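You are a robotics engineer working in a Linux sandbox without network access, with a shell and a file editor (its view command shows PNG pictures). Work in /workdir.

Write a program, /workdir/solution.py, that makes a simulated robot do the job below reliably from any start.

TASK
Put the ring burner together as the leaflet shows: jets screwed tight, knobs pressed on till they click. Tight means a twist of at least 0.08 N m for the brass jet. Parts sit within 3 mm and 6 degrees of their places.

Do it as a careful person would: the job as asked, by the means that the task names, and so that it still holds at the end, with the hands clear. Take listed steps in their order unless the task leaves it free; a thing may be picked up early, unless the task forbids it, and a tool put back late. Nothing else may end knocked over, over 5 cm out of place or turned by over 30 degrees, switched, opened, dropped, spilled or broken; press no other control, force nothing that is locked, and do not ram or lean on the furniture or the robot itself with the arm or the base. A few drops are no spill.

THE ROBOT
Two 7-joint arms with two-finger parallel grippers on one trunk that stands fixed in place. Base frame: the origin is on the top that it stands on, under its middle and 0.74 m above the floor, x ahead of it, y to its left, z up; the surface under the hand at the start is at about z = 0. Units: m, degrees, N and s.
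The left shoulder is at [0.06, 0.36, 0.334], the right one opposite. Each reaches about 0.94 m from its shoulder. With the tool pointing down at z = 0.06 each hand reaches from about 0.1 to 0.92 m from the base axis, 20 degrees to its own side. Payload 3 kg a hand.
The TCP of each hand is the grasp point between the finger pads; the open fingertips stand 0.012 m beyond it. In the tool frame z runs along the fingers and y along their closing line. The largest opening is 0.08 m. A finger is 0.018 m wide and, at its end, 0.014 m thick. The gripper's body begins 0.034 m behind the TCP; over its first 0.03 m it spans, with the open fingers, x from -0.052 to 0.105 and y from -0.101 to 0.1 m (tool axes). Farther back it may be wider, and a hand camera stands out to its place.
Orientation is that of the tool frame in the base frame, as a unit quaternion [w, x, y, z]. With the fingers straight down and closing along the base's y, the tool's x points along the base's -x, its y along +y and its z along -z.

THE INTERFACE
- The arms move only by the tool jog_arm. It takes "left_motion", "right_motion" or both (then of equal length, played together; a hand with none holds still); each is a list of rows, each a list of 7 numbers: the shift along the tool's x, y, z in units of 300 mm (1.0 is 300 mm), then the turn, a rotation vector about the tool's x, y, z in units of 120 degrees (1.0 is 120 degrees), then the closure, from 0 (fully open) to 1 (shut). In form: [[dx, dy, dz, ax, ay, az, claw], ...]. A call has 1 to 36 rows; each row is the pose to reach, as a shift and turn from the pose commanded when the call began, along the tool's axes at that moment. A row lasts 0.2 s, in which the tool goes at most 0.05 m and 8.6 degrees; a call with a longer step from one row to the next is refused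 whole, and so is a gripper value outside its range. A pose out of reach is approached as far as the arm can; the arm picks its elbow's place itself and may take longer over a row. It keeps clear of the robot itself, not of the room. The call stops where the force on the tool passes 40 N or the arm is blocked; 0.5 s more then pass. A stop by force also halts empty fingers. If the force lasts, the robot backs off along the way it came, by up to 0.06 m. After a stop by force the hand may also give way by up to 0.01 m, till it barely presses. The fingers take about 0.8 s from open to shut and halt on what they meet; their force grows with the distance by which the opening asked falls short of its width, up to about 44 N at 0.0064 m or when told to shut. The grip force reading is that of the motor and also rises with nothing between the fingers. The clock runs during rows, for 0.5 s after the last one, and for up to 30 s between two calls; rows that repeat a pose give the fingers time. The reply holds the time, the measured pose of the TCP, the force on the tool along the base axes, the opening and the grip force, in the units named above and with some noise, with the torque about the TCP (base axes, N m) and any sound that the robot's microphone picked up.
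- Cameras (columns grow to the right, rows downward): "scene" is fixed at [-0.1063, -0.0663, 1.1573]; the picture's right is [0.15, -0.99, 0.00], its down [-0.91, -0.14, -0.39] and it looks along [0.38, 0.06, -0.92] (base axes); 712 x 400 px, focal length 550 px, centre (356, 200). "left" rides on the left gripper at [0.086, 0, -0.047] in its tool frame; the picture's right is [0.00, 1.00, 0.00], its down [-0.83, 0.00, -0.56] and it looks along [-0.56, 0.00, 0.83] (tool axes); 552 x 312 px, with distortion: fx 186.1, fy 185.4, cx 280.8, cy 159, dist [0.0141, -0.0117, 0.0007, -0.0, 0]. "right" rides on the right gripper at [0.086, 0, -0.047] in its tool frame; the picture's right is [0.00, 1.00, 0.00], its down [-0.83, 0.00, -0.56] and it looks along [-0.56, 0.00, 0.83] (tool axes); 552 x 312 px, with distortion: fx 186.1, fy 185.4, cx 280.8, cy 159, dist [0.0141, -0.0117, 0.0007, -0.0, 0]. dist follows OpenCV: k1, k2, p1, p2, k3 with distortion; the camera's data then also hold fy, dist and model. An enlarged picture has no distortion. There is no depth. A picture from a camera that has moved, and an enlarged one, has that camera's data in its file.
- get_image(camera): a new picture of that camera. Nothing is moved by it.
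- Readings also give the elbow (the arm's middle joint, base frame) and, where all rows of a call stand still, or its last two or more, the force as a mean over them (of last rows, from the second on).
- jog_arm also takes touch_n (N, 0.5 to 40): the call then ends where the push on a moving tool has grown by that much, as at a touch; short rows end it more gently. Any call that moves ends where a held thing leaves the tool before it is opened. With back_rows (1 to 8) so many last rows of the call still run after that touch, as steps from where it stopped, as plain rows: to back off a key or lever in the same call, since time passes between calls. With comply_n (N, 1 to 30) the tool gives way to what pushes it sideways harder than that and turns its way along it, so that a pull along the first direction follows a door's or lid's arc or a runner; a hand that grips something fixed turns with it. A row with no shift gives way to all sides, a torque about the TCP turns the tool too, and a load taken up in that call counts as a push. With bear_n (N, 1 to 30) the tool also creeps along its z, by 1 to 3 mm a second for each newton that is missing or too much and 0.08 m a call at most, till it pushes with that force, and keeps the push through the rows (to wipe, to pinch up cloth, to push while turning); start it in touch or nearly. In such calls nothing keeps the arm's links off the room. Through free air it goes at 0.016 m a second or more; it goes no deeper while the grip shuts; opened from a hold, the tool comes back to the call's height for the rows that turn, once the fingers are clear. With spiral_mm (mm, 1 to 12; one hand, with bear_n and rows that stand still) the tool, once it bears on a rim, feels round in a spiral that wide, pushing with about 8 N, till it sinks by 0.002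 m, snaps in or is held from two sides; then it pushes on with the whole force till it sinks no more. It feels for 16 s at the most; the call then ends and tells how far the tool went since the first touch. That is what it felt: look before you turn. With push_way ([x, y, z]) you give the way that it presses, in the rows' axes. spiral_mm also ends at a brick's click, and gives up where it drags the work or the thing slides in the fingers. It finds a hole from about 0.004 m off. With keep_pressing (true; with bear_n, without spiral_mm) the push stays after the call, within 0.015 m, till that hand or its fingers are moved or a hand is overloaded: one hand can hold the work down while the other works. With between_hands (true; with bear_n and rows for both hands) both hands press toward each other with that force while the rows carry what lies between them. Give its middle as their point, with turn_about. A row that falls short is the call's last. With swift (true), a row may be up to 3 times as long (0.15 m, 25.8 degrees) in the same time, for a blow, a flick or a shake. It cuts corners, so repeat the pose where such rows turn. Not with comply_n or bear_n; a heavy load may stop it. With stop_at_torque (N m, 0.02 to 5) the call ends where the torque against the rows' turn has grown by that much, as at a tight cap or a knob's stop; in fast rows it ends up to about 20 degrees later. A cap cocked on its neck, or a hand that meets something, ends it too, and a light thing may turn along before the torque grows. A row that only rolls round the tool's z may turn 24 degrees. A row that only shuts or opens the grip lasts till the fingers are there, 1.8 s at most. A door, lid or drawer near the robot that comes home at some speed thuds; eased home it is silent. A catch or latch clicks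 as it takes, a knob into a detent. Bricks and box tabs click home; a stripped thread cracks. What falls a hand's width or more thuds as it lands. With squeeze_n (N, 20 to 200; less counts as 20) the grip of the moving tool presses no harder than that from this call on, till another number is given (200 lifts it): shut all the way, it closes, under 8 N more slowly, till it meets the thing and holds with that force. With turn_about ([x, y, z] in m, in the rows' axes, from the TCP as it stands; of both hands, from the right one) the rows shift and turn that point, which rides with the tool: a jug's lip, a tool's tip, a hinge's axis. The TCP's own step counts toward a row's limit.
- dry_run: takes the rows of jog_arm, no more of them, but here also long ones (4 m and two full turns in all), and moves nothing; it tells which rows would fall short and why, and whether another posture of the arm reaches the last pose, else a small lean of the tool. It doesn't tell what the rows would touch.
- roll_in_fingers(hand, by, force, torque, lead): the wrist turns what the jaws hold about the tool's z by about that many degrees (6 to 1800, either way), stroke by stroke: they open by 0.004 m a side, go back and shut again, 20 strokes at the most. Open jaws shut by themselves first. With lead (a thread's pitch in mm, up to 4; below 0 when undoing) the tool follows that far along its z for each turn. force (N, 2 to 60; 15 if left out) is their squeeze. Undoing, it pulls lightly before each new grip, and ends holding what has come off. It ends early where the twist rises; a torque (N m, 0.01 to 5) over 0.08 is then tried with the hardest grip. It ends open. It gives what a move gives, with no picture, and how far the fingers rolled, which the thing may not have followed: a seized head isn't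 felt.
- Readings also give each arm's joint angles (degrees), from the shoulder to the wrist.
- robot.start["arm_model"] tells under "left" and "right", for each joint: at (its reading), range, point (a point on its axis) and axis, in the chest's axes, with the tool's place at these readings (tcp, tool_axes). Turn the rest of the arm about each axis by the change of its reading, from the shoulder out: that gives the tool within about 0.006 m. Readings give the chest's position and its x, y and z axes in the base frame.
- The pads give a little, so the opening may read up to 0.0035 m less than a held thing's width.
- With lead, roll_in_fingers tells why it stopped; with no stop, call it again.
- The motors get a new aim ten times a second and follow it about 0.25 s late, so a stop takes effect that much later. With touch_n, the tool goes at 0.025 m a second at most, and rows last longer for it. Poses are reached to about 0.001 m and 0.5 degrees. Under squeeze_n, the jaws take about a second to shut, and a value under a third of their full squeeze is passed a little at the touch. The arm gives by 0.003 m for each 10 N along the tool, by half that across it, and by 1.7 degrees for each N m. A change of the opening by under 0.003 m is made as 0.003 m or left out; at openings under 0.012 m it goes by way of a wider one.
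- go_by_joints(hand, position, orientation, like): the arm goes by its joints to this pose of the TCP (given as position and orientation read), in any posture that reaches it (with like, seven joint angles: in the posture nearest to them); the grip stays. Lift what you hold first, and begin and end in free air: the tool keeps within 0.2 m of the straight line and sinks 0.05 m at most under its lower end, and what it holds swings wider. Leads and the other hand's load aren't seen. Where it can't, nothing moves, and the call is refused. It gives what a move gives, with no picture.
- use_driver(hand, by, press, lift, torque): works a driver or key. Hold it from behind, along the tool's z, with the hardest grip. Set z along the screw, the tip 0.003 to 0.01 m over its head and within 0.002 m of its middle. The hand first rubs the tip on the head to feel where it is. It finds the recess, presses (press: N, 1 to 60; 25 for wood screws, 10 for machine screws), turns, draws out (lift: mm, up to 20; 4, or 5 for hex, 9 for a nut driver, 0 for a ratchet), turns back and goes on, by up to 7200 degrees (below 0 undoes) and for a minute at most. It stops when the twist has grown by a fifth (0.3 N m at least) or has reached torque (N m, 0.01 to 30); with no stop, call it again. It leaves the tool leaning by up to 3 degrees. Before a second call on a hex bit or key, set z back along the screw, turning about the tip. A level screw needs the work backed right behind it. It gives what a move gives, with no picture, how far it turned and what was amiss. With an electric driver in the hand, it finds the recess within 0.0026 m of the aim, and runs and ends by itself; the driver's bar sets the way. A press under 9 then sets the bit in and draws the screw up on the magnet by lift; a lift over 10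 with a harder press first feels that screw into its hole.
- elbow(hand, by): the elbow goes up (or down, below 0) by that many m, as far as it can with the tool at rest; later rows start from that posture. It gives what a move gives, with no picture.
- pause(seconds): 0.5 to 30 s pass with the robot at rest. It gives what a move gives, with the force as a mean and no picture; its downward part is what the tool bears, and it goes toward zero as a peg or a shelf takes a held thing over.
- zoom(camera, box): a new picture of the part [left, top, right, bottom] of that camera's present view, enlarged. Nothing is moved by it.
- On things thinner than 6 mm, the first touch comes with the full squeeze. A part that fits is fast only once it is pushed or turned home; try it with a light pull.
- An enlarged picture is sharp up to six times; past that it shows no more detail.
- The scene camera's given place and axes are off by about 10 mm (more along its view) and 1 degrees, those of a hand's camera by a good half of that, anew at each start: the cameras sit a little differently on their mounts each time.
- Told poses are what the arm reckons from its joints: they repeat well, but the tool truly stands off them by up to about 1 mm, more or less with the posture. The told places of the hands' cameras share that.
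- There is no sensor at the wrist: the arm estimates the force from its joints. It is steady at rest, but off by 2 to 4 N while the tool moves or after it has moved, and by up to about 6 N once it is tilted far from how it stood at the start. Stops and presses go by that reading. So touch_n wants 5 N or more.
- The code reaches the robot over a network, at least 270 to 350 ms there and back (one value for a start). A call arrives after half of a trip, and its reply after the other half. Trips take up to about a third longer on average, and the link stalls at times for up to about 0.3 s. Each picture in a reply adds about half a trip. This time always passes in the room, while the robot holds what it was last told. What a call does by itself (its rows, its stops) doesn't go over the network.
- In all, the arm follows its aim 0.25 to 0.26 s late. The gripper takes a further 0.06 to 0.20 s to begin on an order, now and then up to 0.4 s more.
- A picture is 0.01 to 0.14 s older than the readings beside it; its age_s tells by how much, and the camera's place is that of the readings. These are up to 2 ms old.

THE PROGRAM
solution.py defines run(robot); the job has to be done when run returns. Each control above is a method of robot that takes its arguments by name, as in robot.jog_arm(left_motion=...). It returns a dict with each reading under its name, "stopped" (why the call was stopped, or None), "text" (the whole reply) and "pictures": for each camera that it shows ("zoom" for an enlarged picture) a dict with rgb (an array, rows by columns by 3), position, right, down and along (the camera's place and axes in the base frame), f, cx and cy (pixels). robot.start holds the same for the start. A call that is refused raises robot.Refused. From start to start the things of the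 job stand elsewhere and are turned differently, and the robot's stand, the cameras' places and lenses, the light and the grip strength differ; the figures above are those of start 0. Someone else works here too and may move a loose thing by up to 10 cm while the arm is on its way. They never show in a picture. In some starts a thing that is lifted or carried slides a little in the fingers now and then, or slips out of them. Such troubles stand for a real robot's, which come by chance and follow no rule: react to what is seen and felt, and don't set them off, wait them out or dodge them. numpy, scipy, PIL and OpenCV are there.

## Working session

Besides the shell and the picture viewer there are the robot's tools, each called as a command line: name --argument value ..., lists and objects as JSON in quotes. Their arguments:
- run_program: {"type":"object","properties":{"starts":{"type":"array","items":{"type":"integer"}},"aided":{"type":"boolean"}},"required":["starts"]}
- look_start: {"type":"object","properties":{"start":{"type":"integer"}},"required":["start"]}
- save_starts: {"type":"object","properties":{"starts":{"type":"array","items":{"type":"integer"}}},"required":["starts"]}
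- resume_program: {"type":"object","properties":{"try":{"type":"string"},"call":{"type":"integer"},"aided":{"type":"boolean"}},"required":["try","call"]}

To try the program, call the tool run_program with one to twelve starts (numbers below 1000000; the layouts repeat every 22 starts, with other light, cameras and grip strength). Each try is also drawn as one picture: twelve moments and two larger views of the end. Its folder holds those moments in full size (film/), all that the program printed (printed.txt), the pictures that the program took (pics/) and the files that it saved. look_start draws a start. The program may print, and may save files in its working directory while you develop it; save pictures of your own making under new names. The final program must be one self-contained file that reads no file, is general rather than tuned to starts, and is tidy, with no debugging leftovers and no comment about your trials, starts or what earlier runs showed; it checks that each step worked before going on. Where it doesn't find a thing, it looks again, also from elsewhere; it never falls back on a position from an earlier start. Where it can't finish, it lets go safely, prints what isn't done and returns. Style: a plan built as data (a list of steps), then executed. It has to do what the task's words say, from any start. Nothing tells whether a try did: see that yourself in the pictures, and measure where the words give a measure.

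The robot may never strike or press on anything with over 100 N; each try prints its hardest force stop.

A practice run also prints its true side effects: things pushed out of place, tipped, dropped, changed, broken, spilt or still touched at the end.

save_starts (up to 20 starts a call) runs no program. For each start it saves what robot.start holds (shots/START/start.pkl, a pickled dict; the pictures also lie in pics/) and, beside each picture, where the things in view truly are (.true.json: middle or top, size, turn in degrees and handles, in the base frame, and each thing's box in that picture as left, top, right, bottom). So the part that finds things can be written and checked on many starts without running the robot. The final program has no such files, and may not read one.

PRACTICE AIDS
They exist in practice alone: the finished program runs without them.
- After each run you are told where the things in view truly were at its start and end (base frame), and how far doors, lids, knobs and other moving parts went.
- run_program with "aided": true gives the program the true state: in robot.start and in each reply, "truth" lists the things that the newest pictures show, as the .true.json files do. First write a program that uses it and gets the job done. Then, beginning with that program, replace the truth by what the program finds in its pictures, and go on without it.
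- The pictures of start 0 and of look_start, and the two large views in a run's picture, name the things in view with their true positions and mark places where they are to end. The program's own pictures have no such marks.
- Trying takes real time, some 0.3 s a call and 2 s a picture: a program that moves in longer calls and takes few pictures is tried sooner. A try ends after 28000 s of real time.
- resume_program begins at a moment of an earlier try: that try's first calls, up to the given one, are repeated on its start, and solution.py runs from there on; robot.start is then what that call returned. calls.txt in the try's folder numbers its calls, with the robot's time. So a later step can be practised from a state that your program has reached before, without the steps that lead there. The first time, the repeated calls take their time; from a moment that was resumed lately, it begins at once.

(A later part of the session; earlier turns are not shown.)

run_program --starts '[33,34,35,36,37,38,39,40,41,42,43]' --aided true

```text
start 33: the program ran to its end; ended at 1580 s after 726 calls; force stops 0; side effects: none; picture: runs/019_start33/film.png
truly, at the start (base frame, m): burner frame middle [0.362, -0.235, 0.041], turned -90.0 degrees; mixing tube middle [0.296, 0.108, 0.042], turned -174.0 degrees; copper air collar middle [0.144, 0.144, 0.009], turned -165.0 degrees; mixing tube middle [0.213, 0.149, 0.042], turned -140.0 degrees; copper air collar middle [0.161, -0.092, 0.009], turned -16.0 degrees; mixing tube middle [0.229, 0.044, 0.042], turned -138.0 degrees; copper air collar middle [0.13, 0.056, 0.009], turned 90.0 degrees; burner ring middle [0.481, 0.181, 0.019], turned 73.0 degrees; centre burner cup middle [0.236, -0.062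, 0.019], turned 6.0 degrees; brass flame ring middle [0.47, -0.616, 0.018], turned -40.0 degrees; brass flame cap middle [0.49, -0.045, 0.019], turned -90.0 degrees; pan support middle [0.27, -0.5, 0.056], turned 0.0 degrees; pan support middle [0.27, -0.548, 0.056], turned 0.0 degrees; pan support middle [0.27, -0.596, 0.056], turned 0.0 degrees; pan support middle [0.27, -0.644, 0.056], turned 0.0 degrees; brass jet middle [0.39, -0.42, 0.022], turned -90.0 degrees
truly, at the end (base frame, m): burner frame middle [0.362, -0.235, 0.041], turned -90.0 degrees; burner ring middle [0.381, -0.235, 0.094], turned 90.0 degrees; brass flame ring middle [0.381, -0.235, 0.105], turned 65.0 degrees; brass flame cap middle [0.381, -0.237, 0.106], turned -90.0 degrees; pan support middle [0.445, -0.17, 0.091], turned 45.0 degrees; pan support middle [0.446, -0.3, 0.091], turned -45.0 degrees; pan support middle [0.316, -0.3, 0.091], turned -135.0 degrees; red valve knob middle [0.237, -0.201, 0.057], turned 127.0 degrees; red valve knob middle [0.237, -0.269, 0.057], turned -81.0 degrees; white work board middle [0.36, -0.235, 0.016], turned -90.0 degrees; burner leaflet middle [0.633, -0.235, 0.133], turned -90.0 degrees
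The middle jet is in place.
The right jet is in place.
The left jet is in place.
The middle tube is in place.
The right tube is in place.
The left tube is in place.
The middle collar is in place.
The right collar is in place.
The left collar is in place.
The cup is in place.
The burner ring is in place.
The flame ring is in place.
The flame cap is in place.
The pan support 1 is in place.
The pan support 2 is in place.
The pan support 3 is in place.
The pan support 4 is in place.
The right knob needs another go: the fingers did not get round the knob.
The right knob is in place.
The left knob is in place.
The burner is put together.
real 2539 cpu 236 sim 1580 calls 726

start 34: the program ran to its end; ended at 1491 s after 697 calls; force stops 0; side effects: none; picture: runs/019_start34/film.png
truly, at the start (base frame, m): burner frame middle [0.362, -0.135, 0.041], turned -90.0 degrees; mixing tube middle [0.298, 0.26, 0.042], turned -90.0 degrees; copper air collar middle [0.291, 0.183, 0.019], turned 2.0 degrees; mixing tube middle [0.32, 0.054, 0.042], turned -72.0 degrees; burner ring middle [0.502, 0.263, 0.019], turned 35.0 degrees; centre burner cup middle [0.227, 0.085, 0.019], turned 111.0 degrees; brass flame ring middle [0.498, -0.52, 0.018], turned 113.0 degrees; brass flame cap middle [0.47, 0.085, 0.019], turned -123.0 degrees; pan support middle [0.27, -0.4, 0.056], turned 0.0 degrees; pan support middle [0.27, -0.448, 0.056], turned 0.0 degrees; pan support middle [0.27, -0.496, 0.056], turned 0.0 degrees; pan support middle [0.27, -0.544, 0.056], turned 0.0 degrees; brass jet middle [0.467, -0.353, 0.019], turned 4.0 degrees; brass jet middle [0.43, -0.292, 0.019], turned 132.0 degrees; brass jet middle [0.476, -0.293, 0.019], turned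 67.0 degrees; red valve knob middle [0.271, -0.327, 0.021], turned -1.0 degrees
truly, at the end (base frame, m): burner frame middle [0.362, -0.135, 0.041], turned -90.0 degrees; mixing tube middle [0.381, -0.203, 0.062], turned -136.0 degrees; copper air collar middle [0.381, -0.203, 0.043], turned 2.0 degrees; mixing tube middle [0.38, -0.067, 0.062], turned 153.0 degrees; burner ring middle [0.381, -0.135, 0.094], turned 90.0 degrees; centre burner cup middle [0.381, -0.136, 0.094], turned 65.0 degrees; brass flame ring middle [0.381, -0.136, 0.105], turned 174.0 degrees; brass flame cap middle [0.381, -0.135, 0.106], turned -153.0 degrees; pan support middle [0.316, -0.2, 0.091], turned -135.0 degrees; pan support middle [0.445, -0.07, 0.091], turned 45.0 degrees; pan support middle [0.445, -0.2, 0.091], turned -45.0 degrees; pan support middle [0.315, -0.07, 0.091], turned 135.0 degrees; brass jet middle [0.38, -0.067, 0.05], turned 44.0 degrees; brass jet middle [0.38, -0.135, 0.05], turned -6.0 degrees; red valve knob middle [0.237, -0.169, 0.057], turned 149.0 degrees; red valve knob middle [0.237, -0.101, 0.057], turned 24.0 degrees
The middle jet is in place.
The right jet is in place.
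The left jet is in place.
The middle tube is in place.
The right tube is in place.
The left tube needs another go: the right arm can't reach the tube.
The left tube is in place.
The middle collar is in place.
The right collar is in place.
The left collar is in place.
The cup is in place.
The burner ring is in place.
The flame ring is in place.
The flame cap is in place.
The pan support 1 is in place.
The pan support 2 is in place.
The pan support 3 is in place.
The pan support 4 is in place.
The right knob is in place.
The left knob is in place.
The burner is put together.
real 2311 cpu 206 sim 1491 calls 697

start 35: the program ran to its end; ended at 1596 s after 738 calls; force stops 0; side effects: none; picture: runs/019_start35/film.png
truly, at the start (base frame, m): burner frame middle [0.362, -0.135, 0.041], turned -90.0 degrees; mixing tube middle [0.146, 0.258, 0.032], turned -110.0 degrees; copper air collar middle [0.22, 0.302, 0.019], turned 166.0 degrees; mixing tube middle [0.299, 0.259, 0.042], turned 69.0 degrees; copper air collar middle [0.224, 0.182, 0.019], turned -90.0 degrees; mixing tube middle [0.318, 0.157, 0.042], turned -14.0 degrees; copper air collar middle [0.154, -0.017, 0.009], turned -95.0 degrees; burner ring middle [0.529, 0.225, 0.019], turned -156.0 degrees; centre burner cup middle [0.149, 0.15, 0.009], turned -24.0 degrees; brass flame ring middle [0.516, -0.489, 0.018], turned -135.0 degrees; brass flame cap middle [0.428, 0.051, 0.019], turned 105.0 degrees; pan support middle [0.27, -0.4, 0.056], turned 0.0 degrees; pan support middle [0.27, -0.448, 0.056], turned 0.0 degrees; pan support middle [0.27, -0.496, 0.056], turned 0.0 degrees; pan support middle [0.27, -0.544, 0.056], turned 0.0 degrees; brass jet middle [0.415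, -0.303, 0.018], turned -92.0 degrees
truly, at the end (base frame, m): burner frame middle [0.362, -0.135, 0.041], turned -90.0 degrees; burner ring middle [0.38, -0.134, 0.094], turned 91.0 degrees; brass flame ring middle [0.38, -0.135, 0.105], turned -89.0 degrees; brass flame cap middle [0.379, -0.136, 0.106], turned 75.0 degrees; pan support middle [0.315, -0.2, 0.091], turned -135.0 degrees; pan support middle [0.445, -0.07, 0.091], turned 46.0 degrees; pan support middle [0.445, -0.2, 0.091], turned -45.0 degrees; brass jet middle [0.38, -0.203, 0.05], turned -145.0 degrees; brass jet middle [0.38, -0.135, 0.05], turned -35.0 degrees; red valve knob middle [0.237, -0.101, 0.057], turned 58.0 degrees; red valve knob middle [0.237, -0.169, 0.057], turned 174.0 degrees; white work board middle [0.36, -0.135, 0.016], turned -90.0 degrees; burner leaflet middle [0.633, -0.135, 0.133], turned -90.0 degrees
The middle jet is in place.
The right jet is in place.
The left jet is in place.
The middle tube is in place.
The right tube is in place.
The left tube is in place.
The middle collar is in place.
The right collar is in place.
The left collar is in place.
The cup is in place.
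The burner ring is in place.
The flame ring is in place.
The flame cap is in place.
The pan support 1 is in place.
The pan support 2 is in place.
The pan support 3 is in place.
The pan support 4 is in place.
The right knob is in place.
The left knob is in place.
The burner is put together.
real 2464 cpu 243 sim 1595 calls 738

start 36: the program ran to its end; ended at 2115 s after 971 calls; force stops 1, the hardest at 43 N; side effects: bn knob1 is still touched; picture: runs/019_start36/film.png
truly, at the start (base frame, m): burner frame middle [0.362, -0.235, 0.041], turned -90.0 degrees; mixing tube middle [0.154, 0.078, 0.032], turned 85.0 degrees; copper air collar middle [0.128, -0.14, 0.009], turned -21.0 degrees; mixing tube middle [0.231, 0.059, 0.042], turned 23.0 degrees; copper air collar middle [0.145, 0.171, 0.009], turned -160.0 degrees; mixing tube middle [0.161, -0.026, 0.032], turned 166.0 degrees; copper air collar middle [0.217, 0.212, 0.017], turned 167.0 degrees; burner ring middle [0.433, 0.1, 0.019], turned -90.0 degrees; centre burner cup middle [0.295, -0.045, 0.019], turned -90.0 degrees; brass flame ring middle [0.421, -0.687, 0.017], turned -95.0 degrees; brass flame cap middle [0.441, -0.047, 0.019], turned -168.0 degrees; pan support middle [0.27, -0.5, 0.056], turned 0.0 degrees; pan support middle [0.27, -0.548, 0.056], turned 0.0 degrees; pan support middle [0.27, -0.596, 0.056], turned 0.0 degrees; pan support middle [0.27, -0.644, 0.056], turned 0.0 degrees; brass jet middle [0.351, -0.407, 0.018], turned -96.0 degrees
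truly, at the end (base frame, m): burner frame middle [0.362, -0.235, 0.041], turned -90.0 degrees; mixing tube middle [0.381, -0.303, 0.062], turned 60.0 degrees; copper air collar middle [0.38, -0.166, 0.043], turned -70.0 degrees; mixing tube middle [0.38, -0.236, 0.062], turned -20.0 degrees; copper air collar middle [0.381, -0.236, 0.043], turned 125.0 degrees; mixing tube middle [0.381, -0.167, 0.062], turned 111.0 degrees; copper air collar middle [0.38, -0.304, 0.043], turned 119.0 degrees; burner ring middle [0.381, -0.235, 0.094], turned -90.0 degrees; centre burner cup middle [0.379, -0.235, 0.094], turned -91.0 degrees; brass flame ring middle [0.381, -0.235, 0.105], turned 86.0 degrees; brass flame cap middle [0.379, -0.236, 0.106], turned 102.0 degrees; pan support middle [0.445, -0.3, 0.091], turned -45.0 degrees; pan support middle [0.445, -0.17, 0.091], turned 45.0 degrees; pan support middle [0.316, -0.17, 0.091], turned 135.0 degrees; pan support middle [0.315, -0.3, 0.091], turned -135.0 degrees; brass jet middle [0.38, -0.303, 0.05], turned -22.0 degrees
The middle jet is in place.
The right jet is in place.
The left jet is in place.
The middle tube is in place.
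The right tube is in place.
The left tube is in place.
The middle collar is in place.
The right collar is in place.
The left collar needs another go: there is no place to set the collar down.
The left collar needs another go: there is no place to set the collar down.
The left collar is in place.
The cup is in place.
The burner ring is in place.
The flame ring is in place.
The flame cap is in place.
The pan support 1 is in place.
The pan support 2 is in place.
The pan support 3 is in place.
The pan support 4 is in place.
The right knob is in place.
The left knob needs another go: the left arm did not arrive (out of reach).
The left knob needs another go: the left arm did not arrive (out of reach).
The left knob needs another go: the fingers did not get round the knob.
The left knob needs another go: the fingers can't get at that knob.
The left knob needs another go: the fingers can't get at a knob.
The left knob needs another go: the fingers can't get at a knob.
The left knob needs another go: the fingers can't get at a knob.
The left knob needs another go: the fingers can't get at a knob.
The left knob needs another go: the fingers can't get at a knob.
The left knob needs another go: the fingers can't get at a knob.
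The left knob needs another go: the fingers can't get at a knob.
The left knob needs another go: the fingers can't get at a knob.
GIVEN UP left knob the left knob could not be fitted
Not done: left knob.
real 3205 cpu 461 sim 2112 calls 971

start 37: the program ran to its end; ended at 1629 s after 747 calls; force stops 0; side effects: none; picture: runs/019_start37/film.png
truly, at the start (base frame, m): burner frame middle [0.362, -0.235, 0.041], turned -90.0 degrees; mixing tube middle [0.126, -0.043, 0.032], turned 170.0 degrees; copper air collar middle [0.129, -0.115, 0.009], turned -30.0 degrees; mixing tube middle [0.229, 0.225, 0.037], turned 94.0 degrees; copper air collar middle [0.138, 0.064, 0.009], turned -118.0 degrees; mixing tube middle [0.217, 0.071, 0.042], turned 150.0 degrees; copper air collar middle [0.231, -0.039, 0.019], turned -39.0 degrees; burner ring middle [0.451, 0.146, 0.019], turned -174.0 degrees; centre burner cup middle [0.15, 0.197, 0.009], turned 31.0 degrees; brass flame ring middle [0.507, -0.583, 0.018], turned -107.0 degrees; brass flame cap middle [0.371, -0.029, 0.019], turned 166.0 degrees; pan support middle [0.27, -0.5, 0.056], turned 0.0 degrees; pan support middle [0.27, -0.548, 0.056], turned 0.0 degrees; pan support middle [0.27, -0.596, 0.056], turned 0.0 degrees; pan support middle [0.27, -0.644, 0.056], turned 0.0 degrees; brass jet middle [0.357, -0.385, 0.019], turned -50.0 degrees
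truly, at the end (base frame, m): burner frame middle [0.362, -0.235, 0.041], turned -90.0 degrees; burner ring middle [0.381, -0.236, 0.094], turned 90.0 degrees; brass flame ring middle [0.381, -0.236, 0.105], turned -15.0 degrees; brass flame cap middle [0.381, -0.236, 0.106], turned -118.0 degrees; pan support middle [0.445, -0.17, 0.091], turned 45.0 degrees; pan support middle [0.446, -0.299, 0.091], turned -45.0 degrees; brass jet middle [0.38, -0.235, 0.05], turned 101.0 degrees; brass jet middle [0.381, -0.303, 0.05], turned -124.0 degrees; red valve knob middle [0.237, -0.201, 0.057], turned 8.0 degrees; red valve knob middle [0.237, -0.269, 0.057], turned 36.0 degrees; white work board middle [0.36, -0.235, 0.016], turned -90.0 degrees; burner leaflet middle [0.633, -0.235, 0.133], turned -90.0 degrees
The middle jet is in place.
The right jet is in place.
The left jet is in place.
The middle tube is in place.
The right tube is in place.
The left tube is in place.
The middle collar is in place.
The right collar is in place.
The left collar is in place.
The cup is in place.
The burner ring is in place.
The flame ring is in place.
The flame cap is in place.
The pan support 1 is in place.
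The pan support 2 is in place.
The pan support 3 is in place.
The pan support 4 is in place.
The right knob is in place.
The left knob is in place.
The burner is put together.
real 2514 cpu 247 sim 1628 calls 747

start 38: the program ran to its end; ended at 1723 s after 794 calls; force stops 0; side effects: none; picture: runs/019_start38/film.png
truly, at the start (base frame, m): burner frame middle [0.362, -0.135, 0.041], turned -90.0 degrees; mixing tube middle [0.301, 0.129, 0.042], turned 71.0 degrees; copper air collar middle [0.24, 0.219, 0.019], turned 160.0 degrees; mixing tube middle [0.166, 0.287, 0.032], turned -75.0 degrees; copper air collar middle [0.128, 0.112, 0.009], turned 174.0 degrees; mixing tube middle [0.13, 0.199, 0.032], turned -133.0 degrees; copper air collar middle [0.14, 0.005, 0.009], turned -41.0 degrees; burner ring middle [0.433, 0.2, 0.019], turned -90.0 degrees; centre burner cup middle [0.147, -0.188, 0.009], turned -133.0 degrees; brass flame ring middle [0.509, -0.494, 0.018], turned -52.0 degrees; brass flame cap middle [0.475, 0.064, 0.019], turned -7.0 degrees; pan support middle [0.27, -0.4, 0.056], turned 0.0 degrees; pan support middle [0.27, -0.448, 0.056], turned 0.0 degrees; pan support middle [0.27, -0.496, 0.056], turned 0.0 degrees; pan support middle [0.27, -0.544, 0.056], turned 0.0 degrees; brass jet middle [0.405, -0.33, 0.019], turned -141.0 degrees
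truly, at the end (base frame, m): burner frame middle [0.362, -0.135, 0.041], turned -90.0 degrees; burner ring middle [0.38, -0.136, 0.094], turned -90.0 degrees; brass flame ring middle [0.381, -0.136, 0.105], turned 8.0 degrees; brass flame cap middle [0.38, -0.136, 0.106], turned 23.0 degrees; pan support middle [0.316, -0.2, 0.091], turned -135.0 degrees; pan support middle [0.445, -0.07, 0.091], turned 45.0 degrees; pan support middle [0.445, -0.199, 0.091], turned -45.0 degrees; brass jet middle [0.38, -0.135, 0.05], turned 12.0 degrees; brass jet middle [0.38, -0.067, 0.05], turned 118.0 degrees; red valve knob middle [0.237, -0.169, 0.057], turned 33.0 degrees; red valve knob middle [0.237, -0.101, 0.057], turned 105.0 degrees; white work board middle [0.36, -0.135, 0.016], turned -90.0 degrees; burner leaflet middle [0.633, -0.135, 0.133], turned -90.0 degrees
The middle jet is in place.
The right jet is in place.
The left jet needs another go: the fingers can't get at a jet.
The left jet needs another go: the fingers can't get at that jet.
The left jet needs another go: the fingers can't get at a jet.
The left jet is in place.
The middle tube is in place.
The right tube is in place.
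The left tube is in place.
The middle collar is in place.
The right collar is in place.
The left collar is in place.
The cup is in place.
The burner ring is in place.
The flame ring is in place.
The flame cap is in place.
The pan support 1 is in place.
The pan support 2 is in place.
The pan support 3 is in place.
The pan support 4 is in place.
The right knob is in place.
The left knob is in place.
The burner is put together.
real 2686 cpu 401 sim 1722 calls 794

start 39: the program ran to its end; ended at 1889 s after 865 calls; force stops 0; side effects: none; picture: runs/019_start39/film.png
truly, at the start (base frame, m): burner frame middle [0.362, -0.035, 0.041], turned -90.0 degrees; mixing tube middle [0.298, 0.36, 0.042], turned -90.0 degrees; copper air collar middle [0.212, 0.418, 0.015], turned 104.0 degrees; mixing tube middle [0.265, 0.283, 0.042], turned -59.0 degrees; copper air collar middle [0.13, 0.237, 0.009], turned -5.0 degrees; mixing tube middle [0.298, 0.204, 0.042], turned -90.0 degrees; copper air collar middle [0.224, 0.204, 0.019], turned -90.0 degrees; burner ring middle [0.475, 0.358, 0.019], turned 166.0 degrees; centre burner cup middle [0.134, -0.065, 0.009], turned 127.0 degrees; brass flame ring middle [0.493, -0.387, 0.018], turned 110.0 degrees; brass flame cap middle [0.49, 0.155, 0.019], turned -90.0 degrees; pan support middle [0.27, -0.3, 0.056], turned 0.0 degrees; pan support middle [0.27, -0.348, 0.056], turned 0.0 degrees; pan support middle [0.27, -0.396, 0.056], turned 0.0 degrees; pan support middle [0.27, -0.444, 0.056], turned 0.0 degrees; brass jet middle [0.467, -0.183, 0.018], turned 86.0 degrees
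truly, at the end (base frame, m): burner frame middle [0.362, -0.035, 0.041], turned -90.0 degrees; mixing tube middle [0.38, 0.033, 0.062], turned -121.0 degrees; copper air collar middle [0.38, 0.032, 0.043], turned 45.0 degrees; mixing tube middle [0.381, -0.103, 0.062], turned -90.0 degrees; copper air collar middle [0.381, -0.103, 0.043], turned 11.0 degrees; copper air collar middle [0.381, -0.035, 0.043], turned -135.0 degrees; burner ring middle [0.381, -0.036, 0.094], turned 90.0 degrees; centre burner cup middle [0.381, -0.035, 0.094], turned 112.0 degrees; brass flame ring middle [0.381, -0.035, 0.105], turned 170.0 degrees; brass flame cap middle [0.38, -0.034, 0.106], turned -14.0 degrees; pan support middle [0.316, -0.1, 0.091], turned -135.0 degrees; pan support middle [0.315, 0.03, 0.091], turned 135.0 degrees; pan support middle [0.445, -0.1, 0.091], turned -45.0 degrees; pan support middle [0.445, 0.03, 0.091], turned 45.0 degrees; brass jet middle [0.38, 0.033, 0.05], turned 150.0 degrees; brass jet middle [0.38, -0.035, 0.05], turned -52.0 degrees
The middle jet is in place.
The right jet is in place.
The left jet needs another go: the jet slipped out of the fingers.
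The left jet is in place.
The middle tube is in place.
The right tube is in place.
The left tube is in place.
The middle collar is in place.
The right collar needs another go: the right arm can't reach the collar.
The right collar is in place.
The left collar needs another go: the collar slipped out of the fingers.
The left collar is in place.
The cup is in place.
The burner ring is in place.
The flame ring is in place.
The flame cap is in place.
The pan support 1 is in place.
The pan support 2 is in place.
The pan support 3 is in place.
The pan support 4 is in place.
The right knob is in place.
The left knob is in place.
The burner is put together.
real 2793 cpu 386 sim 1889 calls 865

start 40: the program ran to its end; ended at 1612 s after 721 calls; force stops 0; side effects: none; picture: runs/019_start40/film.png
truly, at the start (base frame, m): burner frame middle [0.362, -0.235, 0.041], turned -90.0 degrees; mixing tube middle [0.305, -0.022, 0.042], turned 106.0 degrees; copper air collar middle [0.193, 0.158, 0.019], turned -122.0 degrees; mixing tube middle [0.299, 0.047, 0.042], turned -87.0 degrees; copper air collar middle [0.133, 0.059, 0.009], turned -68.0 degrees; mixing tube middle [0.168, -0.062, 0.032], turned -45.0 degrees; copper air collar middle [0.168, -0.268, 0.009], turned -80.0 degrees; burner ring middle [0.472, 0.177, 0.019], turned 152.0 degrees; centre burner cup middle [0.158, -0.173, 0.009], turned -80.0 degrees; brass flame ring middle [0.491, -0.618, 0.018], turned -130.0 degrees; brass flame cap middle [0.438, -0.054, 0.019], turned 1.0 degrees; pan support middle [0.27, -0.5, 0.056], turned 0.0 degrees; pan support middle [0.27, -0.548, 0.056], turned 0.0 degrees; pan support middle [0.27, -0.596, 0.056], turned 0.0 degrees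; pan support middle [0.27, -0.644, 0.056], turned 0.0 degrees; brass jet middle [0.486, -0.424, 0.018], turned 36.0 degrees
truly, at the end (base frame, m): burner frame middle [0.362, -0.235, 0.041], turned -90.0 degrees; burner ring middle [0.38, -0.236, 0.094], turned 91.0 degrees; brass flame ring middle [0.38, -0.236, 0.105], turned -40.0 degrees; brass flame cap middle [0.38, -0.236, 0.106], turned -29.0 degrees; pan support middle [0.445, -0.3, 0.091], turned -45.0 degrees; pan support middle [0.445, -0.17, 0.091], turned 45.0 degrees; brass jet middle [0.38, -0.167, 0.05], turned 54.0 degrees; red valve knob middle [0.237, -0.202, 0.057], turned 144.0 degrees; red valve knob middle [0.237, -0.27, 0.057], turned 77.0 degrees; white work board middle [0.36, -0.235, 0.016], turned -90.0 degrees; burner leaflet middle [0.635, -0.21, 0.133], turned -90.0 degrees
The middle jet is in place.
The right jet is in place.
The left jet is in place.
The middle tube is in place.
The right tube is in place.
The left tube is in place.
The middle collar is in place.
The right collar is in place.
The left collar is in place.
The cup is in place.
The burner ring is in place.
The flame ring is in place.
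The flame cap is in place.
The pan support 1 is in place.
The pan support 2 is in place.
The pan support 3 is in place.
The pan support 4 is in place.
The right knob is in place.
The left knob is in place.
The burner is put together.
real 2490 cpu 257 sim 1612 calls 721

start 41: the program ran to its end; ended at 1772 s after 855 calls; force stops 0; side effects: none; picture: runs/019_start41/film.png
truly, at the start (base frame, m): burner frame middle [0.361, 0.065, 0.041], turned -90.0 degrees; mixing tube middle [0.163, 0.515, 0.032], turned -79.0 degrees; copper air collar middle [0.283, 0.495, 0.019], turned -10.0 degrees; mixing tube middle [0.149, 0.266, 0.032], turned 5.0 degrees; copper air collar middle [0.158, 0.145, 0.009], turned -75.0 degrees; mixing tube middle [0.145, 0.44, 0.032], turned -107.0 degrees; copper air collar middle [0.193, 0.342, 0.019], turned 136.0 degrees; burner ring middle [0.475, 0.491, 0.019], turned -56.0 degrees; centre burner cup middle [0.295, 0.255, 0.019], turned -90.0 degrees; brass flame ring middle [0.496, -0.32, 0.018], turned -120.0 degrees; brass flame cap middle [0.49, 0.255, 0.019], turned -90.0 degrees; pan support middle [0.269, -0.2, 0.056], turned 0.0 degrees; pan support middle [0.269, -0.248, 0.056], turned 0.0 degrees; pan support middle [0.269, -0.296, 0.056], turned 0.0 degrees; pan support middle [0.269, -0.344, 0.056], turned 0.0 degrees; brass jet middle [0.45, -0.113, 0.019], turned -141.0 degrees
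truly, at the end (base frame, m): burner frame middle [0.362, 0.065, 0.041], turned -90.0 degrees; burner ring middle [0.382, 0.064, 0.094], turned -90.0 degrees; brass flame ring middle [0.381, 0.065, 0.105], turned -74.0 degrees; brass flame cap middle [0.381, 0.064, 0.106], turned -135.0 degrees; pan support middle [0.315, 0.0, 0.091], turned -135.0 degrees; pan support middle [0.445, 0.0, 0.091], turned -45.0 degrees; pan support middle [0.445, 0.13, 0.091], turned 45.0 degrees; brass jet middle [0.38, 0.065, 0.05], turned -11.0 degrees; brass jet middle [0.38, -0.003, 0.05], turned -2.0 degrees; brass jet middle [0.38, 0.133, 0.05], turned 45.0 degrees; red valve knob middle [0.237, 0.099, 0.057], turned -86.0 degrees; red valve knob middle [0.237, 0.031, 0.057], turned -177.0 degrees; white work board middle [0.36, 0.065, 0.016], turned -90.0 degrees; burner leaflet middle [0.633, 0.065, 0.133], turned -90.0 degrees
The middle jet is in place.
The right jet is in place.
The left jet is in place.
The middle tube is in place.
The right tube is in place.
The left tube is in place.
The middle collar is in place.
The right collar is in place.
The left collar is in place.
The cup is in place.
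The burner ring is in place.
The flame ring is in place.
The flame cap is in place.
The pan support 1 is in place.
The pan support 2 is in place.
The pan support 3 is in place.
The pan support 4 is in place.
The right knob is in place.
The left knob is in place.
The burner is put together.
real 2743 cpu 374 sim 1772 calls 855

start 42: the program ran to its end; ended at 1822 s after 816 calls; force stops 1, the hardest at 42 N; side effects: none; picture: runs/019_start42/film.png
truly, at the start (base frame, m): burner frame middle [0.361, -0.035, 0.041], turned -90.0 degrees; mixing tube middle [0.287, 0.374, 0.042], turned -104.0 degrees; copper air collar middle [0.171, 0.415, 0.014], turned -83.0 degrees; mixing tube middle [0.298, 0.282, 0.042], turned -90.0 degrees; copper air collar middle [0.198, 0.281, 0.019], turned 147.0 degrees; mixing tube middle [0.216, 0.144, 0.042], turned 72.0 degrees; copper air collar middle [0.295, 0.133, 0.019], turned -96.0 degrees; burner ring middle [0.462, 0.349, 0.019], turned -170.0 degrees; centre burner cup middle [0.134, 0.11, 0.009], turned 0.0 degrees; brass flame ring middle [0.486, -0.415, 0.018], turned -5.0 degrees; brass flame cap middle [0.429, 0.142, 0.019], turned -24.0 degrees; pan support middle [0.269, -0.3, 0.056], turned 0.0 degrees; pan support middle [0.269, -0.348, 0.056], turned 0.0 degrees; pan support middle [0.269, -0.396, 0.056], turned 0.0 degrees; pan support middle [0.269, -0.444, 0.056], turned 0.0 degrees; brass jet middle [0.515, -0.185, 0.018], turned -1.0 degrees
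truly, at the end (base frame, m): burner frame middle [0.362, -0.035, 0.041], turned -90.0 degrees; burner ring middle [0.381, -0.036, 0.094], turned 90.0 degrees; centre burner cup middle [0.381, -0.035, 0.094], turned -60.0 degrees; brass flame ring middle [0.381, -0.036, 0.105], turned 55.0 degrees; brass flame cap middle [0.38, -0.034, 0.106], turned -144.0 degrees; pan support middle [0.316, -0.1, 0.091], turned -135.0 degrees; pan support middle [0.445, -0.1, 0.091], turned -45.0 degrees; pan support middle [0.445, 0.029, 0.091], turned 45.0 degrees; brass jet middle [0.38, -0.103, 0.05], turned 117.0 degrees; brass jet middle [0.38, 0.033, 0.05], turned 42.0 degrees; red valve knob middle [0.237, -0.001, 0.057], turned -53.0 degrees; red valve knob middle [0.237, -0.069, 0.057], turned 13.0 degrees; white work board middle [0.36, -0.035, 0.016], turned -90.0 degrees; burner leaflet middle [0.633, -0.035, 0.133], turned -90.0 degrees
The middle jet is in place.
The right jet is in place.
The left jet is in place.
The middle tube is in place.
The right tube is in place.
The left tube is in place.
The middle collar is in place.
The right collar is in place.
The left collar is in place.
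The cup is in place.
The burner ring is in place.
The flame ring is in place.
The flame cap is in place.
The pan support 1 is in place.
The pan support 2 is in place.
The pan support 3 is in place.
The pan support 4 is in place.
The right knob needs another go: the right knob did not click.
The right knob is in place.
The left knob needs another go: the left knob does not sit right.
The left knob is in place.
The burner is put together.
real 2785 cpu 296 sim 1822 calls 816

start 43: the program ran to its end; ended at 1912 s after 907 calls; force stops 0; side effects: none; picture: runs/019_start43/film.png
truly, at the start (base frame, m): burner frame middle [0.361, -0.085, 0.041], turned -90.0 degrees; mixing tube middle [0.13, 0.179, 0.032], turned -19.0 degrees; copper air collar middle [0.207, 0.34, 0.019], turned 139.0 degrees; mixing tube middle [0.298, 0.232, 0.042], turned -90.0 degrees; copper air collar middle [0.18, 0.245, 0.016], turned -9.0 degrees; mixing tube middle [0.163, 0.054, 0.032], turned -11.0 degrees; copper air collar middle [0.199, 0.161, 0.019], turned 68.0 degrees; burner ring middle [0.433, 0.25, 0.019], turned -90.0 degrees; centre burner cup middle [0.295, 0.105, 0.019], turned -90.0 degrees; brass flame ring middle [0.436, -0.446, 0.018], turned -20.0 degrees; brass flame cap middle [0.376, 0.107, 0.019], turned -16.0 degrees; pan support middle [0.269, -0.35, 0.056], turned 0.0 degrees; pan support middle [0.269, -0.398, 0.056], turned 0.0 degrees; pan support middle [0.269, -0.446, 0.056], turned 0.0 degrees; pan support middle [0.269, -0.494, 0.056], turned 0.0 degrees; brass jet middle [0.492, -0.259, 0.018], turned -142.0 degrees
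truly, at the end (base frame, m): burner frame middle [0.362, -0.085, 0.041], turned -90.0 degrees; mixing tube middle [0.381, -0.017, 0.062], turned -79.0 degrees; copper air collar middle [0.381, -0.017, 0.043], turned -82.0 degrees; burner ring middle [0.381, -0.084, 0.094], turned -90.0 degrees; centre burner cup middle [0.381, -0.085, 0.094], turned -120.0 degrees; brass flame ring middle [0.381, -0.085, 0.105], turned 25.0 degrees; brass flame cap middle [0.382, -0.085, 0.106], turned -90.0 degrees; pan support middle [0.315, -0.15, 0.091], turned -135.0 degrees; pan support middle [0.316, -0.02, 0.091], turned 135.0 degrees; pan support middle [0.445, -0.02, 0.091], turned 45.0 degrees; pan support middle [0.445, -0.15, 0.091], turned -45.0 degrees; red valve knob middle [0.237, -0.119, 0.057], turned 11.0 degrees; red valve knob middle [0.237, -0.051, 0.057], turned 155.0 degrees; white work board middle [0.36, -0.085, 0.016], turned -90.0 degrees; burner leaflet middle [0.633, -0.085, 0.133], turned -90.0 degrees
The middle jet is in place.
The right jet needs another go: the jet slipped out of the fingers.
The right jet is in place.
The left jet is in place.
The middle tube is in place.
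The right tube is in place.
The left tube is in place.
The middle collar is in place.
The right collar is in place.
The left collar is in place.
The cup is in place.
The burner ring is in place.
The flame ring is in place.
The flame cap is in place.
The pan support 1 is in place.
The pan support 2 is in place.
The pan support 3 is in place.
The pan support 4 is in place.
The right knob is in place.
The left knob needs another go: the fingers can't get at a knob.
The left knob needs another go: the fingers can't get at a knob.
The left knob needs another go: the fingers can't get at that knob.
The left knob needs another go: the fingers can't get at a knob.
The left knob needs another go: the fingers can't get at a knob.
The left knob is in place.
The burner is put together.
real 2857 cpu 402 sim 1912 calls 907
```

```bash
cd /workdir; cat sec lg vw; W=190 ./sec 019 36 "left knob" 150
```

```text
#!/bin/bash
# sec run start "step name" [maxlines] [skip]: log of a step
W=${W:-170} ./lg $1 $2 | awk -v n="$3" '/> fit_part/{on=index($0,n)} on' | tail -n +${5:-1} | head -${4:-60}
#!/bin/bash
# lg run start from to : compact log
awk -v a=${3:-0} -v b=${4:-99999} '$1>=a && $1<=b' runs/$1_start$2/log.txt | sed 's/ *\(left\|right\) joints allow[^]]*\]//; s/(the readings are from after the stop); the commanded pose is now the measured one//; s/stopped (\(left\|right\) hand): //g; s/head pan[^]]*\]//; s/  */ /g; s/^ //' | grep -v '> taking\|> measure\|> spot' | cut -c1-${W:-190}
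#!/usr/bin/env python
# vw run start:n start:n ...  (n = call numbers, or a tag)
exec(open('/workdir/vdev.py').read())
recs=[]
for a in sys.argv[2:]:
    if ':' not in a: continue
    s,w=a.split(':'); recs+=[r for r in records(sys.argv[1],int(s)) if str(r['n']) in w.split(',') or r['tag'] in w.split(',')]
sheet(recs[:12],'/workdir/tmp/v.png',2 if len(recs)<5 else 3,plain='plain' in sys.argv)
712 1612.6 > fit_part left knob
712 1612.6 = plan left cost 23.0 final (173.6 -283.5 31.6) tilt -20 gap 44 q [-49, 39, -29, 113, -1, 20, 84]
713 1622.9 . jog_ l 3 (231.2 -270.9 182.0) t15 F [-2, 2, 1] g40.9 stops so far: 1, the hardest at 43 N
714 1624.5 . jog_ l 1 (231.2 -271.0 182.2) t15 F [-2, 2, 1] g43.9 stops so far: 1, the hardest at 43 N
715 1626.6 . go_b l (173.3 -283.7 189.9) t21 F [-2, 3, 0] g43.9 q44,28,36,114,4,30,-83 off2 stops so far: 1, the hardest at 43 N
716 1629.1 . jog_ l 8 (173.1 -283.5 90.0) t22 F [-1, 0, 3] g43.9 left hand out of reach, approached as far as the arm can: row 8 (row 8: the arm would meet the robot's body; short by 0.003 m
716 1629.1 ! the left arm did not arrive (out of reach)
716 1629.1 > fit_part left knob
716 1629.1 = plan left cost 46.0 final (173.6 -283.5 31.6) tilt -20 gap 44 q [-49, 39, -29, 113, -1, 20, 84]
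717 1629.1 = spot (176.8 -285.8 5.8) t19.1 
717 1629.1 > grasp
718 1638.4 . jog_ l 1 (173.2 -283.5 90.1) t22 F [-1, 0, 3] g43.9 left hand out of reach, approached as far as the arm can: row 1 (row 1: the arm would meet the robot's body; short by 0.004 m
718 1638.4 ! the left arm did not arrive (out of reach)
718 1638.4 ! the left arm did not arrive (out of reach)
718 1638.4 > fit_part left knob
718 1638.4 = plan left cost 24.3 final (170.0 -275.5 34.7) tilt -33 gap 38 q [-38, 41, -36, 116, 132, 14, -79]
718 1638.4 < cpu taking 11
719 1651.0 . jog_ l 5 (172.8 -284.2 189.6) t22 F [-1, 1, 0] g43.9 stops so far: 1, the hardest at 43 N
720 1652.1 . jog_ l 1 (173.0 -284.2 189.4) t22 F [-2, 1, 0] g38.9 stops so far: 1, the hardest at 43 N
721 1656.5 . go_b l (163.6 -241.9 194.6) t39 F [-2, 2, 3] g38.9 q42,22,30,123,-99,3,55 off1 stops so far: 1, the hardest at 43 N
722 1659.1 . jog_ l 9 (163.7 -241.8 77.7) t39 F [-1, 1, 3] g38.9 stops so far: 1, the hardest at 43 N
723 1659.1 = spot (175.6 -285.9 6.4) t18.2 
723 1659.1 > grasp
724 1661.7 . jog_ l 1 (163.6 -240.4 77.7) t41 F [0, 0, 2] g38.9 stops so far: 1, the hardest at 43 N
726 1665.1 . jog_ l 11 {'touch_n': 10} (169.3 -274.1 35.0) t41 F [-3, 1, 1] g38.9 stops so far: 1, the hardest at 43 N
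727 1666.6 . jog_ l 1 (169.4 -274.0 35.2) t41 F [-1, 2, 4] g0.0 stops so far: 1, the hardest at 43 N
728 1668.1 . jog_ l 1 (169.4 -274.1 35.4) t41 F [-1, 2, 4] g37.9 stops so far: 1, the hardest at 43 N
729 1670.8 . jog_ l 9 (163.4 -240.4 77.9) t41 F [-2, -1, 1] g37.9 stops so far: 1, the hardest at 43 N
729 1670.8 ! the fingers did not get round the knob
729 1670.8 ! the fingers did not get round the knob
729 1670.8 < cpu fit_part 12
729 1670.8 > fit_part left knob
729 1670.8 = plan left cost 29.1 final (168.1 -274.2 34.4) tilt -38 gap 38 q [-36, 41, -41, 119, 141, 22, -93]
729 1670.8 < cpu taking 10
731 1670.8 = spot (153.2 -357.1 16.2) t88.9 
731 1670.8 = plan none
731 1670.8 ! the fingers can't get at that knob
731 1670.8 < cpu fit_part 16
731 1670.8 > fit_part left knob
731 1670.8 = plan none
731 1670.8 ! the fingers can't get at a knob
731 1670.8 > fit_part left knob
731 1670.8 > take_stock
732 1691.5 . jog_ l 6 (164.2 -240.8 194.6) t41 F [-2, -1, 1] g37.9 stops so far: 1, the hardest at 43 N
733 1693.0 . jog_ l 1 (163.8 -240.8 194.8) t41 F [-2, -1, 1] g79.6 stops so far: 1, the hardest at 43 N
734 1696.6 . go_b l (538.3 94.9 258.7) t42 F [0, 0, 1] g79.6 q13,-1,16,139,-75,24,-5 off4 stops so far: 1, the hardest at 43 N
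735 1699.4 . go_b l (419.5 508.6 276.6) t30 F [1, 1, 0] g79.6 q-21,-26,8,157,-36,47,-80 off1 stops so far: 1, the hardest at 43 N
740 1705.0 . go_b l (420.2 289.4 276.5) t30 F [-1, 1, 2] g79.6 q27,-21,-4,149,-31,68,-50 off0 stops so far: 1, the hardest at 43 N
745 1710.2 . go_b l (420.4 69.1 276.0) t30 F [0, 3, 0] g79.6 q78,2,-31,124,-19,78,-36 off15 stops so far: 1, the hardest at 43 N
750 1715.3 . go_b l (535.6 484.1 306.8) t13 F [-1, 1, 3] g79.6 q43,-7,-52,126,-17,67,-18 off2 stops so far: 1, the hardest at 43 N
751 1717.3 . go_b l (250.9 837.9 292.7) t3 F [-1, 1, 0] g79.6 q10,-15,-77,128,-14,56,-1 off2 stops so far: 1, the hardest at 43 N
752 1719.6 . jog_ r 1 (251.9 -838.2 292.6) t2 F [-1, 0, -1] g80.0 stops so far: 1, the hardest at 43 N
753 1723.1 . go_b r (420.2 -488.7 275.8) t30 F [0, 0, -1] g80.0 q-16,-27,7,157,-36,49,-76 off1 stops so far: 1, the hardest at 43 N
758 1727.8 . go_b r (420.0 -268.7 276.4) t30 F [0, 2, -1] g80.0 q32,-19,-5,148,-30,69,-48 off1 stops so far: 1, the hardest at 43 N
763 1732.1 . go_b r (419.6 -48.7 276.4) t30 F [0, 3, 0] g80.0 q52,4,-3,120,-19,79,-34 off9 stops so far: 1, the hardest at 43 N
767 1732.1 > follow_frame
767 1732.1 = frame moved False (380.5 -234.8 10.0) t0.0
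767 1732.1 < cpu take_stock 11
767 1732.1 = plan none
767 1732.1 ! the fingers can't get at a knob
767 1732.1 < cpu fit_part 17
767 1732.1 > fit_part left knob
767 1732.1 > take_stock
768 1753.4 . go_b r (544.2 -480.8 322.5) t14 F [-1, 2, -1] g80.0 q30,-6,-39,124,-17,68,-17 off2 stops so far: 1, the hardest at 43 N
769 1756.3 . go_b r (252.2 -837.8 292.2) t3 F [0, 0, 0] g80.0 q12,-17,-78,128,-17,56,1 off1 stops so far: 1, the hardest at 43 N
770 1760.3 . go_b l (310.7 600.7 292.1) t15 F [0, 2, 1] g79.6 q-40,-26,1,150,-10,68,-35 off2 stops so far: 1, the hardest at 43 N
775 1766.3 . go_b l (310.8 99.8 292.6) t15 F [0, 0, 0] g79.6 q46,-24,-4,148,9,67,38 off0 stops so far: 1, the hardest at 43 N
780 1771.0 . go_b l (310.9 -140.2 292.4) t15 F [-2, 0, 0] g79.6 q42,9,18,113,11,67,55 off1 stops so far: 1, the hardest at 43 N
785 1776.5 . go_b l (596.9 391.8 346.2) t1 F [-2, 2, 2] g79.6 q26,-4,-29,120,-2,61,28 off1 stops so far: 1, the hardest at 43 N
786 1778.9 . go_b l (251.2 838.3 292.1) t2 F [-1, 0, 2] g79.6 q11,-14,-77,128,-14,56,-2 off2 stops so far: 1, the hardest at 43 N
787 1782.2 . go_b r (311.2 -600.1 292.7) t15 F [0, 1, -1] g80.0 q-40,-26,1,149,-9,68,-35 off2 stops so far: 1, the hardest at 43 N
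792 1788.0 . go_b r (240.3 -48.6 275.6) t30 F [-2, -1, -1] g80.0 q40,-13,25,138,-8,80,-23 off2 stops so far: 1, the hardest at 43 N
797 1793.3 . go_b r (311.1 140.1 292.2) t15 F [-2, 1, -3] g80.0 q36,9,24,113,10,66,56 off5 stops so far: 1, the hardest at 43 N
801 1793.3 > follow_frame
801 1793.3 = frame moved False (380.5 -234.8 10.0) t0.0
801 1793.3 < cpu take_stock 12
801 1793.3 = plan none
801 1793.3 ! the fingers can't get at a knob
801 1793.3 < cpu fit_part 20
801 1793.3 > fit_part left knob
801 1793.3 > take_stock
802 1817.2 . go_b r (596.4 -391.3 345.4) t2 F [1, 2, -1] g80.0 q24,-4,-26,121,-3,61,28 off1 stops so far: 1, the hardest at 43 N
803 1819.9 . go_b r (251.8 -837.7 291.7) t2 F [0, 0, 0] g80.0 q12,-17,-78,128,-17,56,1 off1 stops so far: 1, the hardest at 43 N
804 1823.5 . go_b l (310.1 531.3 296.5) t30 F [-1, 2, 4] g79.6 q-34,-29,-12,152,16,79,40 off0 stops so far: 1, the hardest at 43 N
809 1828.9 . go_b l (309.9 188.8 296.7) t30 F [-2, 1, 1] g79.6 q34,-29,12,152,-16,78,-41 off0 stops so far: 1, the hardest at 43 N
814 1834.1 . go_b l (310.4 -50.7 296.0) t30 F [-1, 1, 1] g79.6 q93,8,-30,113,-10,87,-25 off5 stops so far: 1, the hardest at 43 N
819 1839.4 . go_b l (559.9 410.1 326.0) t13 F [0, -1, 1] g79.6 q53,-4,-54,121,-13,71,-13 off0 stops so far: 1, the hardest at 43 N
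820 1841.7 . go_b l (251.0 838.1 291.7) t3 F [-1, 0, 2] g79.6 q10,-15,-77,128,-14,56,-1 off2 stops so far: 1, the hardest at 43 N
821 1846.5 . go_b r (310.0 -691.0 296.5) t30 F [0, -1, -1] g80.0 q-85,-5,25,128,16,84,23 off2 stops so far: 1, the hardest at 43 N
826 1851.1 . go_b r (309.8 -470.7 296.1) t30 F [-1, 1, -3] g80.0 q-44,-37,4,158,25,81,40 off1 stops so far: 1, the hardest at 43 N
831 1856.9 . go_b r (309.5 -148.4 296.5) t30 F [-3, 1, 0] g80.0 q40,-23,11,146,-16,80,-35 off1 stops so far: 1, the hardest at 43 N
835 1856.9 > follow_frame
835 1856.9 = frame moved False (380.5 -234.8 10.0) t0.0
835 1856.9 < cpu take_stock 14
835 1856.9 = plan none
835 1856.9 ! the fingers can't get at a knob
835 1856.9 < cpu fit_part 20
835 1856.9 > fit_part left knob
835 1856.9 > take_stock
836 1880.2 . go_b r (473.9 -446.7 314.3) t9 F [1, 2, -1] g80.0 q25,-19,-33,137,-15,68,-18 off1 stops so far: 1, the hardest at 43 N
837 1882.8 . go_b r (251.5 -839.0 292.7) t2 F [0, 2, 1] g80.0 q13,-17,-79,128,-17,56,1 off1 stops so far: 1, the hardest at 43 N
838 1887.0 . go_b l (420.2 509.6 276.3) t30 F [-3, 2, 1] g79.6 q-21,-26,7,157,-36,47,-79 off1 stops so far: 1, the hardest at 43 N
843 1891.7 . go_b l (419.8 288.8 276.2) t30 F [0, 0, 2] g79.6 q28,-21,-4,149,-31,68,-50 off0 stops so far: 1, the hardest at 43 N
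848 1896.8 . go_b l (420.1 68.7 276.7) t30 F [-2, -1, 1] g79.6 q78,2,-31,123,-19,78,-36 off15 stops so far: 1, the hardest at 43 N
853 1901.2 . go_b l (535.5 486.0 306.6) t13 F [-2, -2, 3] g79.6 q43,-6,-53,126,-17,67,-18 off2 stops so far: 1, the hardest at 43 N
854 1903.1 . go_b l (251.1 838.7 292.2) t3 F [-2, 1, 1] g79.6 q13,-18,-79,128,-18,56,1 off2 stops so far: 1, the hardest at 43 N
855 1906.6 . go_b r (419.4 -489.2 276.4) t30 F [-1, 1, 0] g80.0 q-16,-27,6,157,-36,50,-77 off1 stops so far: 1, the hardest at 43 N
860 1911.3 . go_b r (419.5 -268.7 275.7) t30 F [-2, 2, 1] g80.0 q32,-19,-6,148,-30,69,-47 off1 stops so far: 1, the hardest at 43 N
865 1916.3 . go_b r (419.9 -49.2 276.4) t30 F [0, 2, 0] g80.0 q50,4,-1,120,-20,79,-34 off11 stops so far: 1, the hardest at 43 N
869 1916.3 > follow_frame
869 1916.3 = frame moved False (380.5 -234.8 10.0) t0.0
869 1916.3 < cpu take_stock 10
869 1916.3 = plan none
869 1916.3 < cpu taking 10
869 1916.3 ! the fingers can't get at a knob
869 1916.3 < cpu fit_part 20
869 1916.3 > fit_part left knob
869 1916.3 > take_stock
870 1940.1 . go_b r (543.9 -481.0 323.8) t14 F [0, 1, 0] g80.0 q28,-6,-37,124,-18,68,-17 off3 stops so far: 1, the hardest at 43 N
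871 1942.3 . go_b r (251.0 -838.1 292.2) t3 F [-1, 2, -1] g80.0 q12,-16,-78,128,-15,56,-1 off1 stops so far: 1, the hardest at 43 N
872 1945.7 . go_b l (311.0 600.0 292.5) t15 F [-2, 2, 2] g79.6 q-41,-26,2,149,-10,68,-35 off1 stops so far: 1, the hardest at 43 N
877 1951.5 . go_b l (311.0 100.2 292.4) t15 F [-1, 1, 3] g79.6 q46,-24,-4,148,9,68,38 off0 stops so far: 1, the hardest at 43 N
882 1956.0 . go_b l (310.8 -140.6 292.4) t15 F [-3, 0, 2] g79.6 q42,9,18,113,11,67,55 off1 stops so far: 1, the hardest at 43 N
887 1961.6 . go_b l (596.7 390.8 346.0) t1 F [0, 0, 3] g79.6 q26,-3,-28,120,-2,61,28 off1 stops so far: 1, the hardest at 43 N
888 1964.0 . go_b l (251.6 837.1 291.8) t3 F [-1, 1, 2] g79.6 q10,-15,-76,128,-14,56,-1 off2 stops so far: 1, the hardest at 43 N
889 1967.3 . go_b r (310.9 -599.5 292.2) t15 F [1, 1, -1] g80.0 q-41,-26,2,149,-10,69,-35 off1 stops so far: 1, the hardest at 43 N
894 1973.2 . go_b r (239.8 -48.4 276.1) t30 F [-1, 2, 0] g80.0 q41,-13,24,138,-8,81,-23 off1 stops so far: 1, the hardest at 43 N
899 1978.8 . go_b r (311.3 140.9 292.5) t15 F [1, -1, -2] g80.0 q37,9,24,113,10,66,56 off5 stops so far: 1, the hardest at 43 N
903 1978.8 > follow_frame
903 1978.8 = frame moved False (380.5 -234.8 10.0) t0.0
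903 1978.8 < cpu take_stock 11
903 1978.8 = plan none
903 1978.8 < cpu taking 14
903 1978.8 ! the fingers can't get at a knob
903 1978.8 < cpu fit_part 25
903 1978.8 > fit_part left knob
903 1978.8 > take_stock
904 2007.4 . go_b r (596.8 -394.0 345.7) t2 F [0, 1, 0] g80.0 q12,-3,-15,120,-2,61,27 off12 stops so far: 1, the hardest at 43 N
905 2010.5 . go_b r (252.0 -838.5 292.3) t3 F [1, 1, 0] g80.0 q13,-17,-78,128,-17,56,0 off1 stops so far: 1, the hardest at 43 N
906 2014.1 . go_b l (310.0 531.6 295.9) t30 F [-2, 0, 4] g79.6 q-34,-29,-12,152,16,78,40 off0 stops so far: 1, the hardest at 43 N
911 2019.5 . go_b l (309.8 188.7 296.4) t30 F [0, 0, 1] g79.6 q34,-29,13,152,-16,79,-40 off1 stops so far: 1, the hardest at 43 N
916 2024.7 . go_b l (309.6 -50.9 296.2) t30 F [0, 1, 2] g79.6 q91,8,-28,113,-10,87,-25 off7 stops so far: 1, the hardest at 43 N
921 2029.3 . go_b l (559.3 411.9 326.5) t12 F [1, -2, 1] g79.6 q51,-4,-53,121,-13,71,-12 off1 stops so far: 1, the hardest at 43 N
922 2032.2 . go_b l (253.3 838.2 292.3) t3 F [-1, 1, 2] g79.6 q13,-17,-79,128,-18,56,1 off2 stops so far: 1, the hardest at 43 N
923 2036.3 . go_b r (310.0 -690.5 296.5) t30 F [1, 1, -2] g80.0 q-87,-5,27,128,17,84,23 off0 stops so far: 1, the hardest at 43 N
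928 2041.1 . go_b r (309.9 -470.6 296.5) t30 F [0, 1, -2] g80.0 q-44,-37,4,158,25,81,40 off1 stops so far: 1, the hardest at 43 N
933 2047.0 . go_b r (310.1 -148.7 296.4) t30 F [0, 1, 0] g80.0 q41,-23,10,146,-16,80,-35 off0 stops so far: 1, the hardest at 43 N
937 2047.0 > follow_frame
937 2047.0 = frame moved False (380.5 -234.8 10.0) t0.0
937 2047.0 < cpu take_stock 13
```

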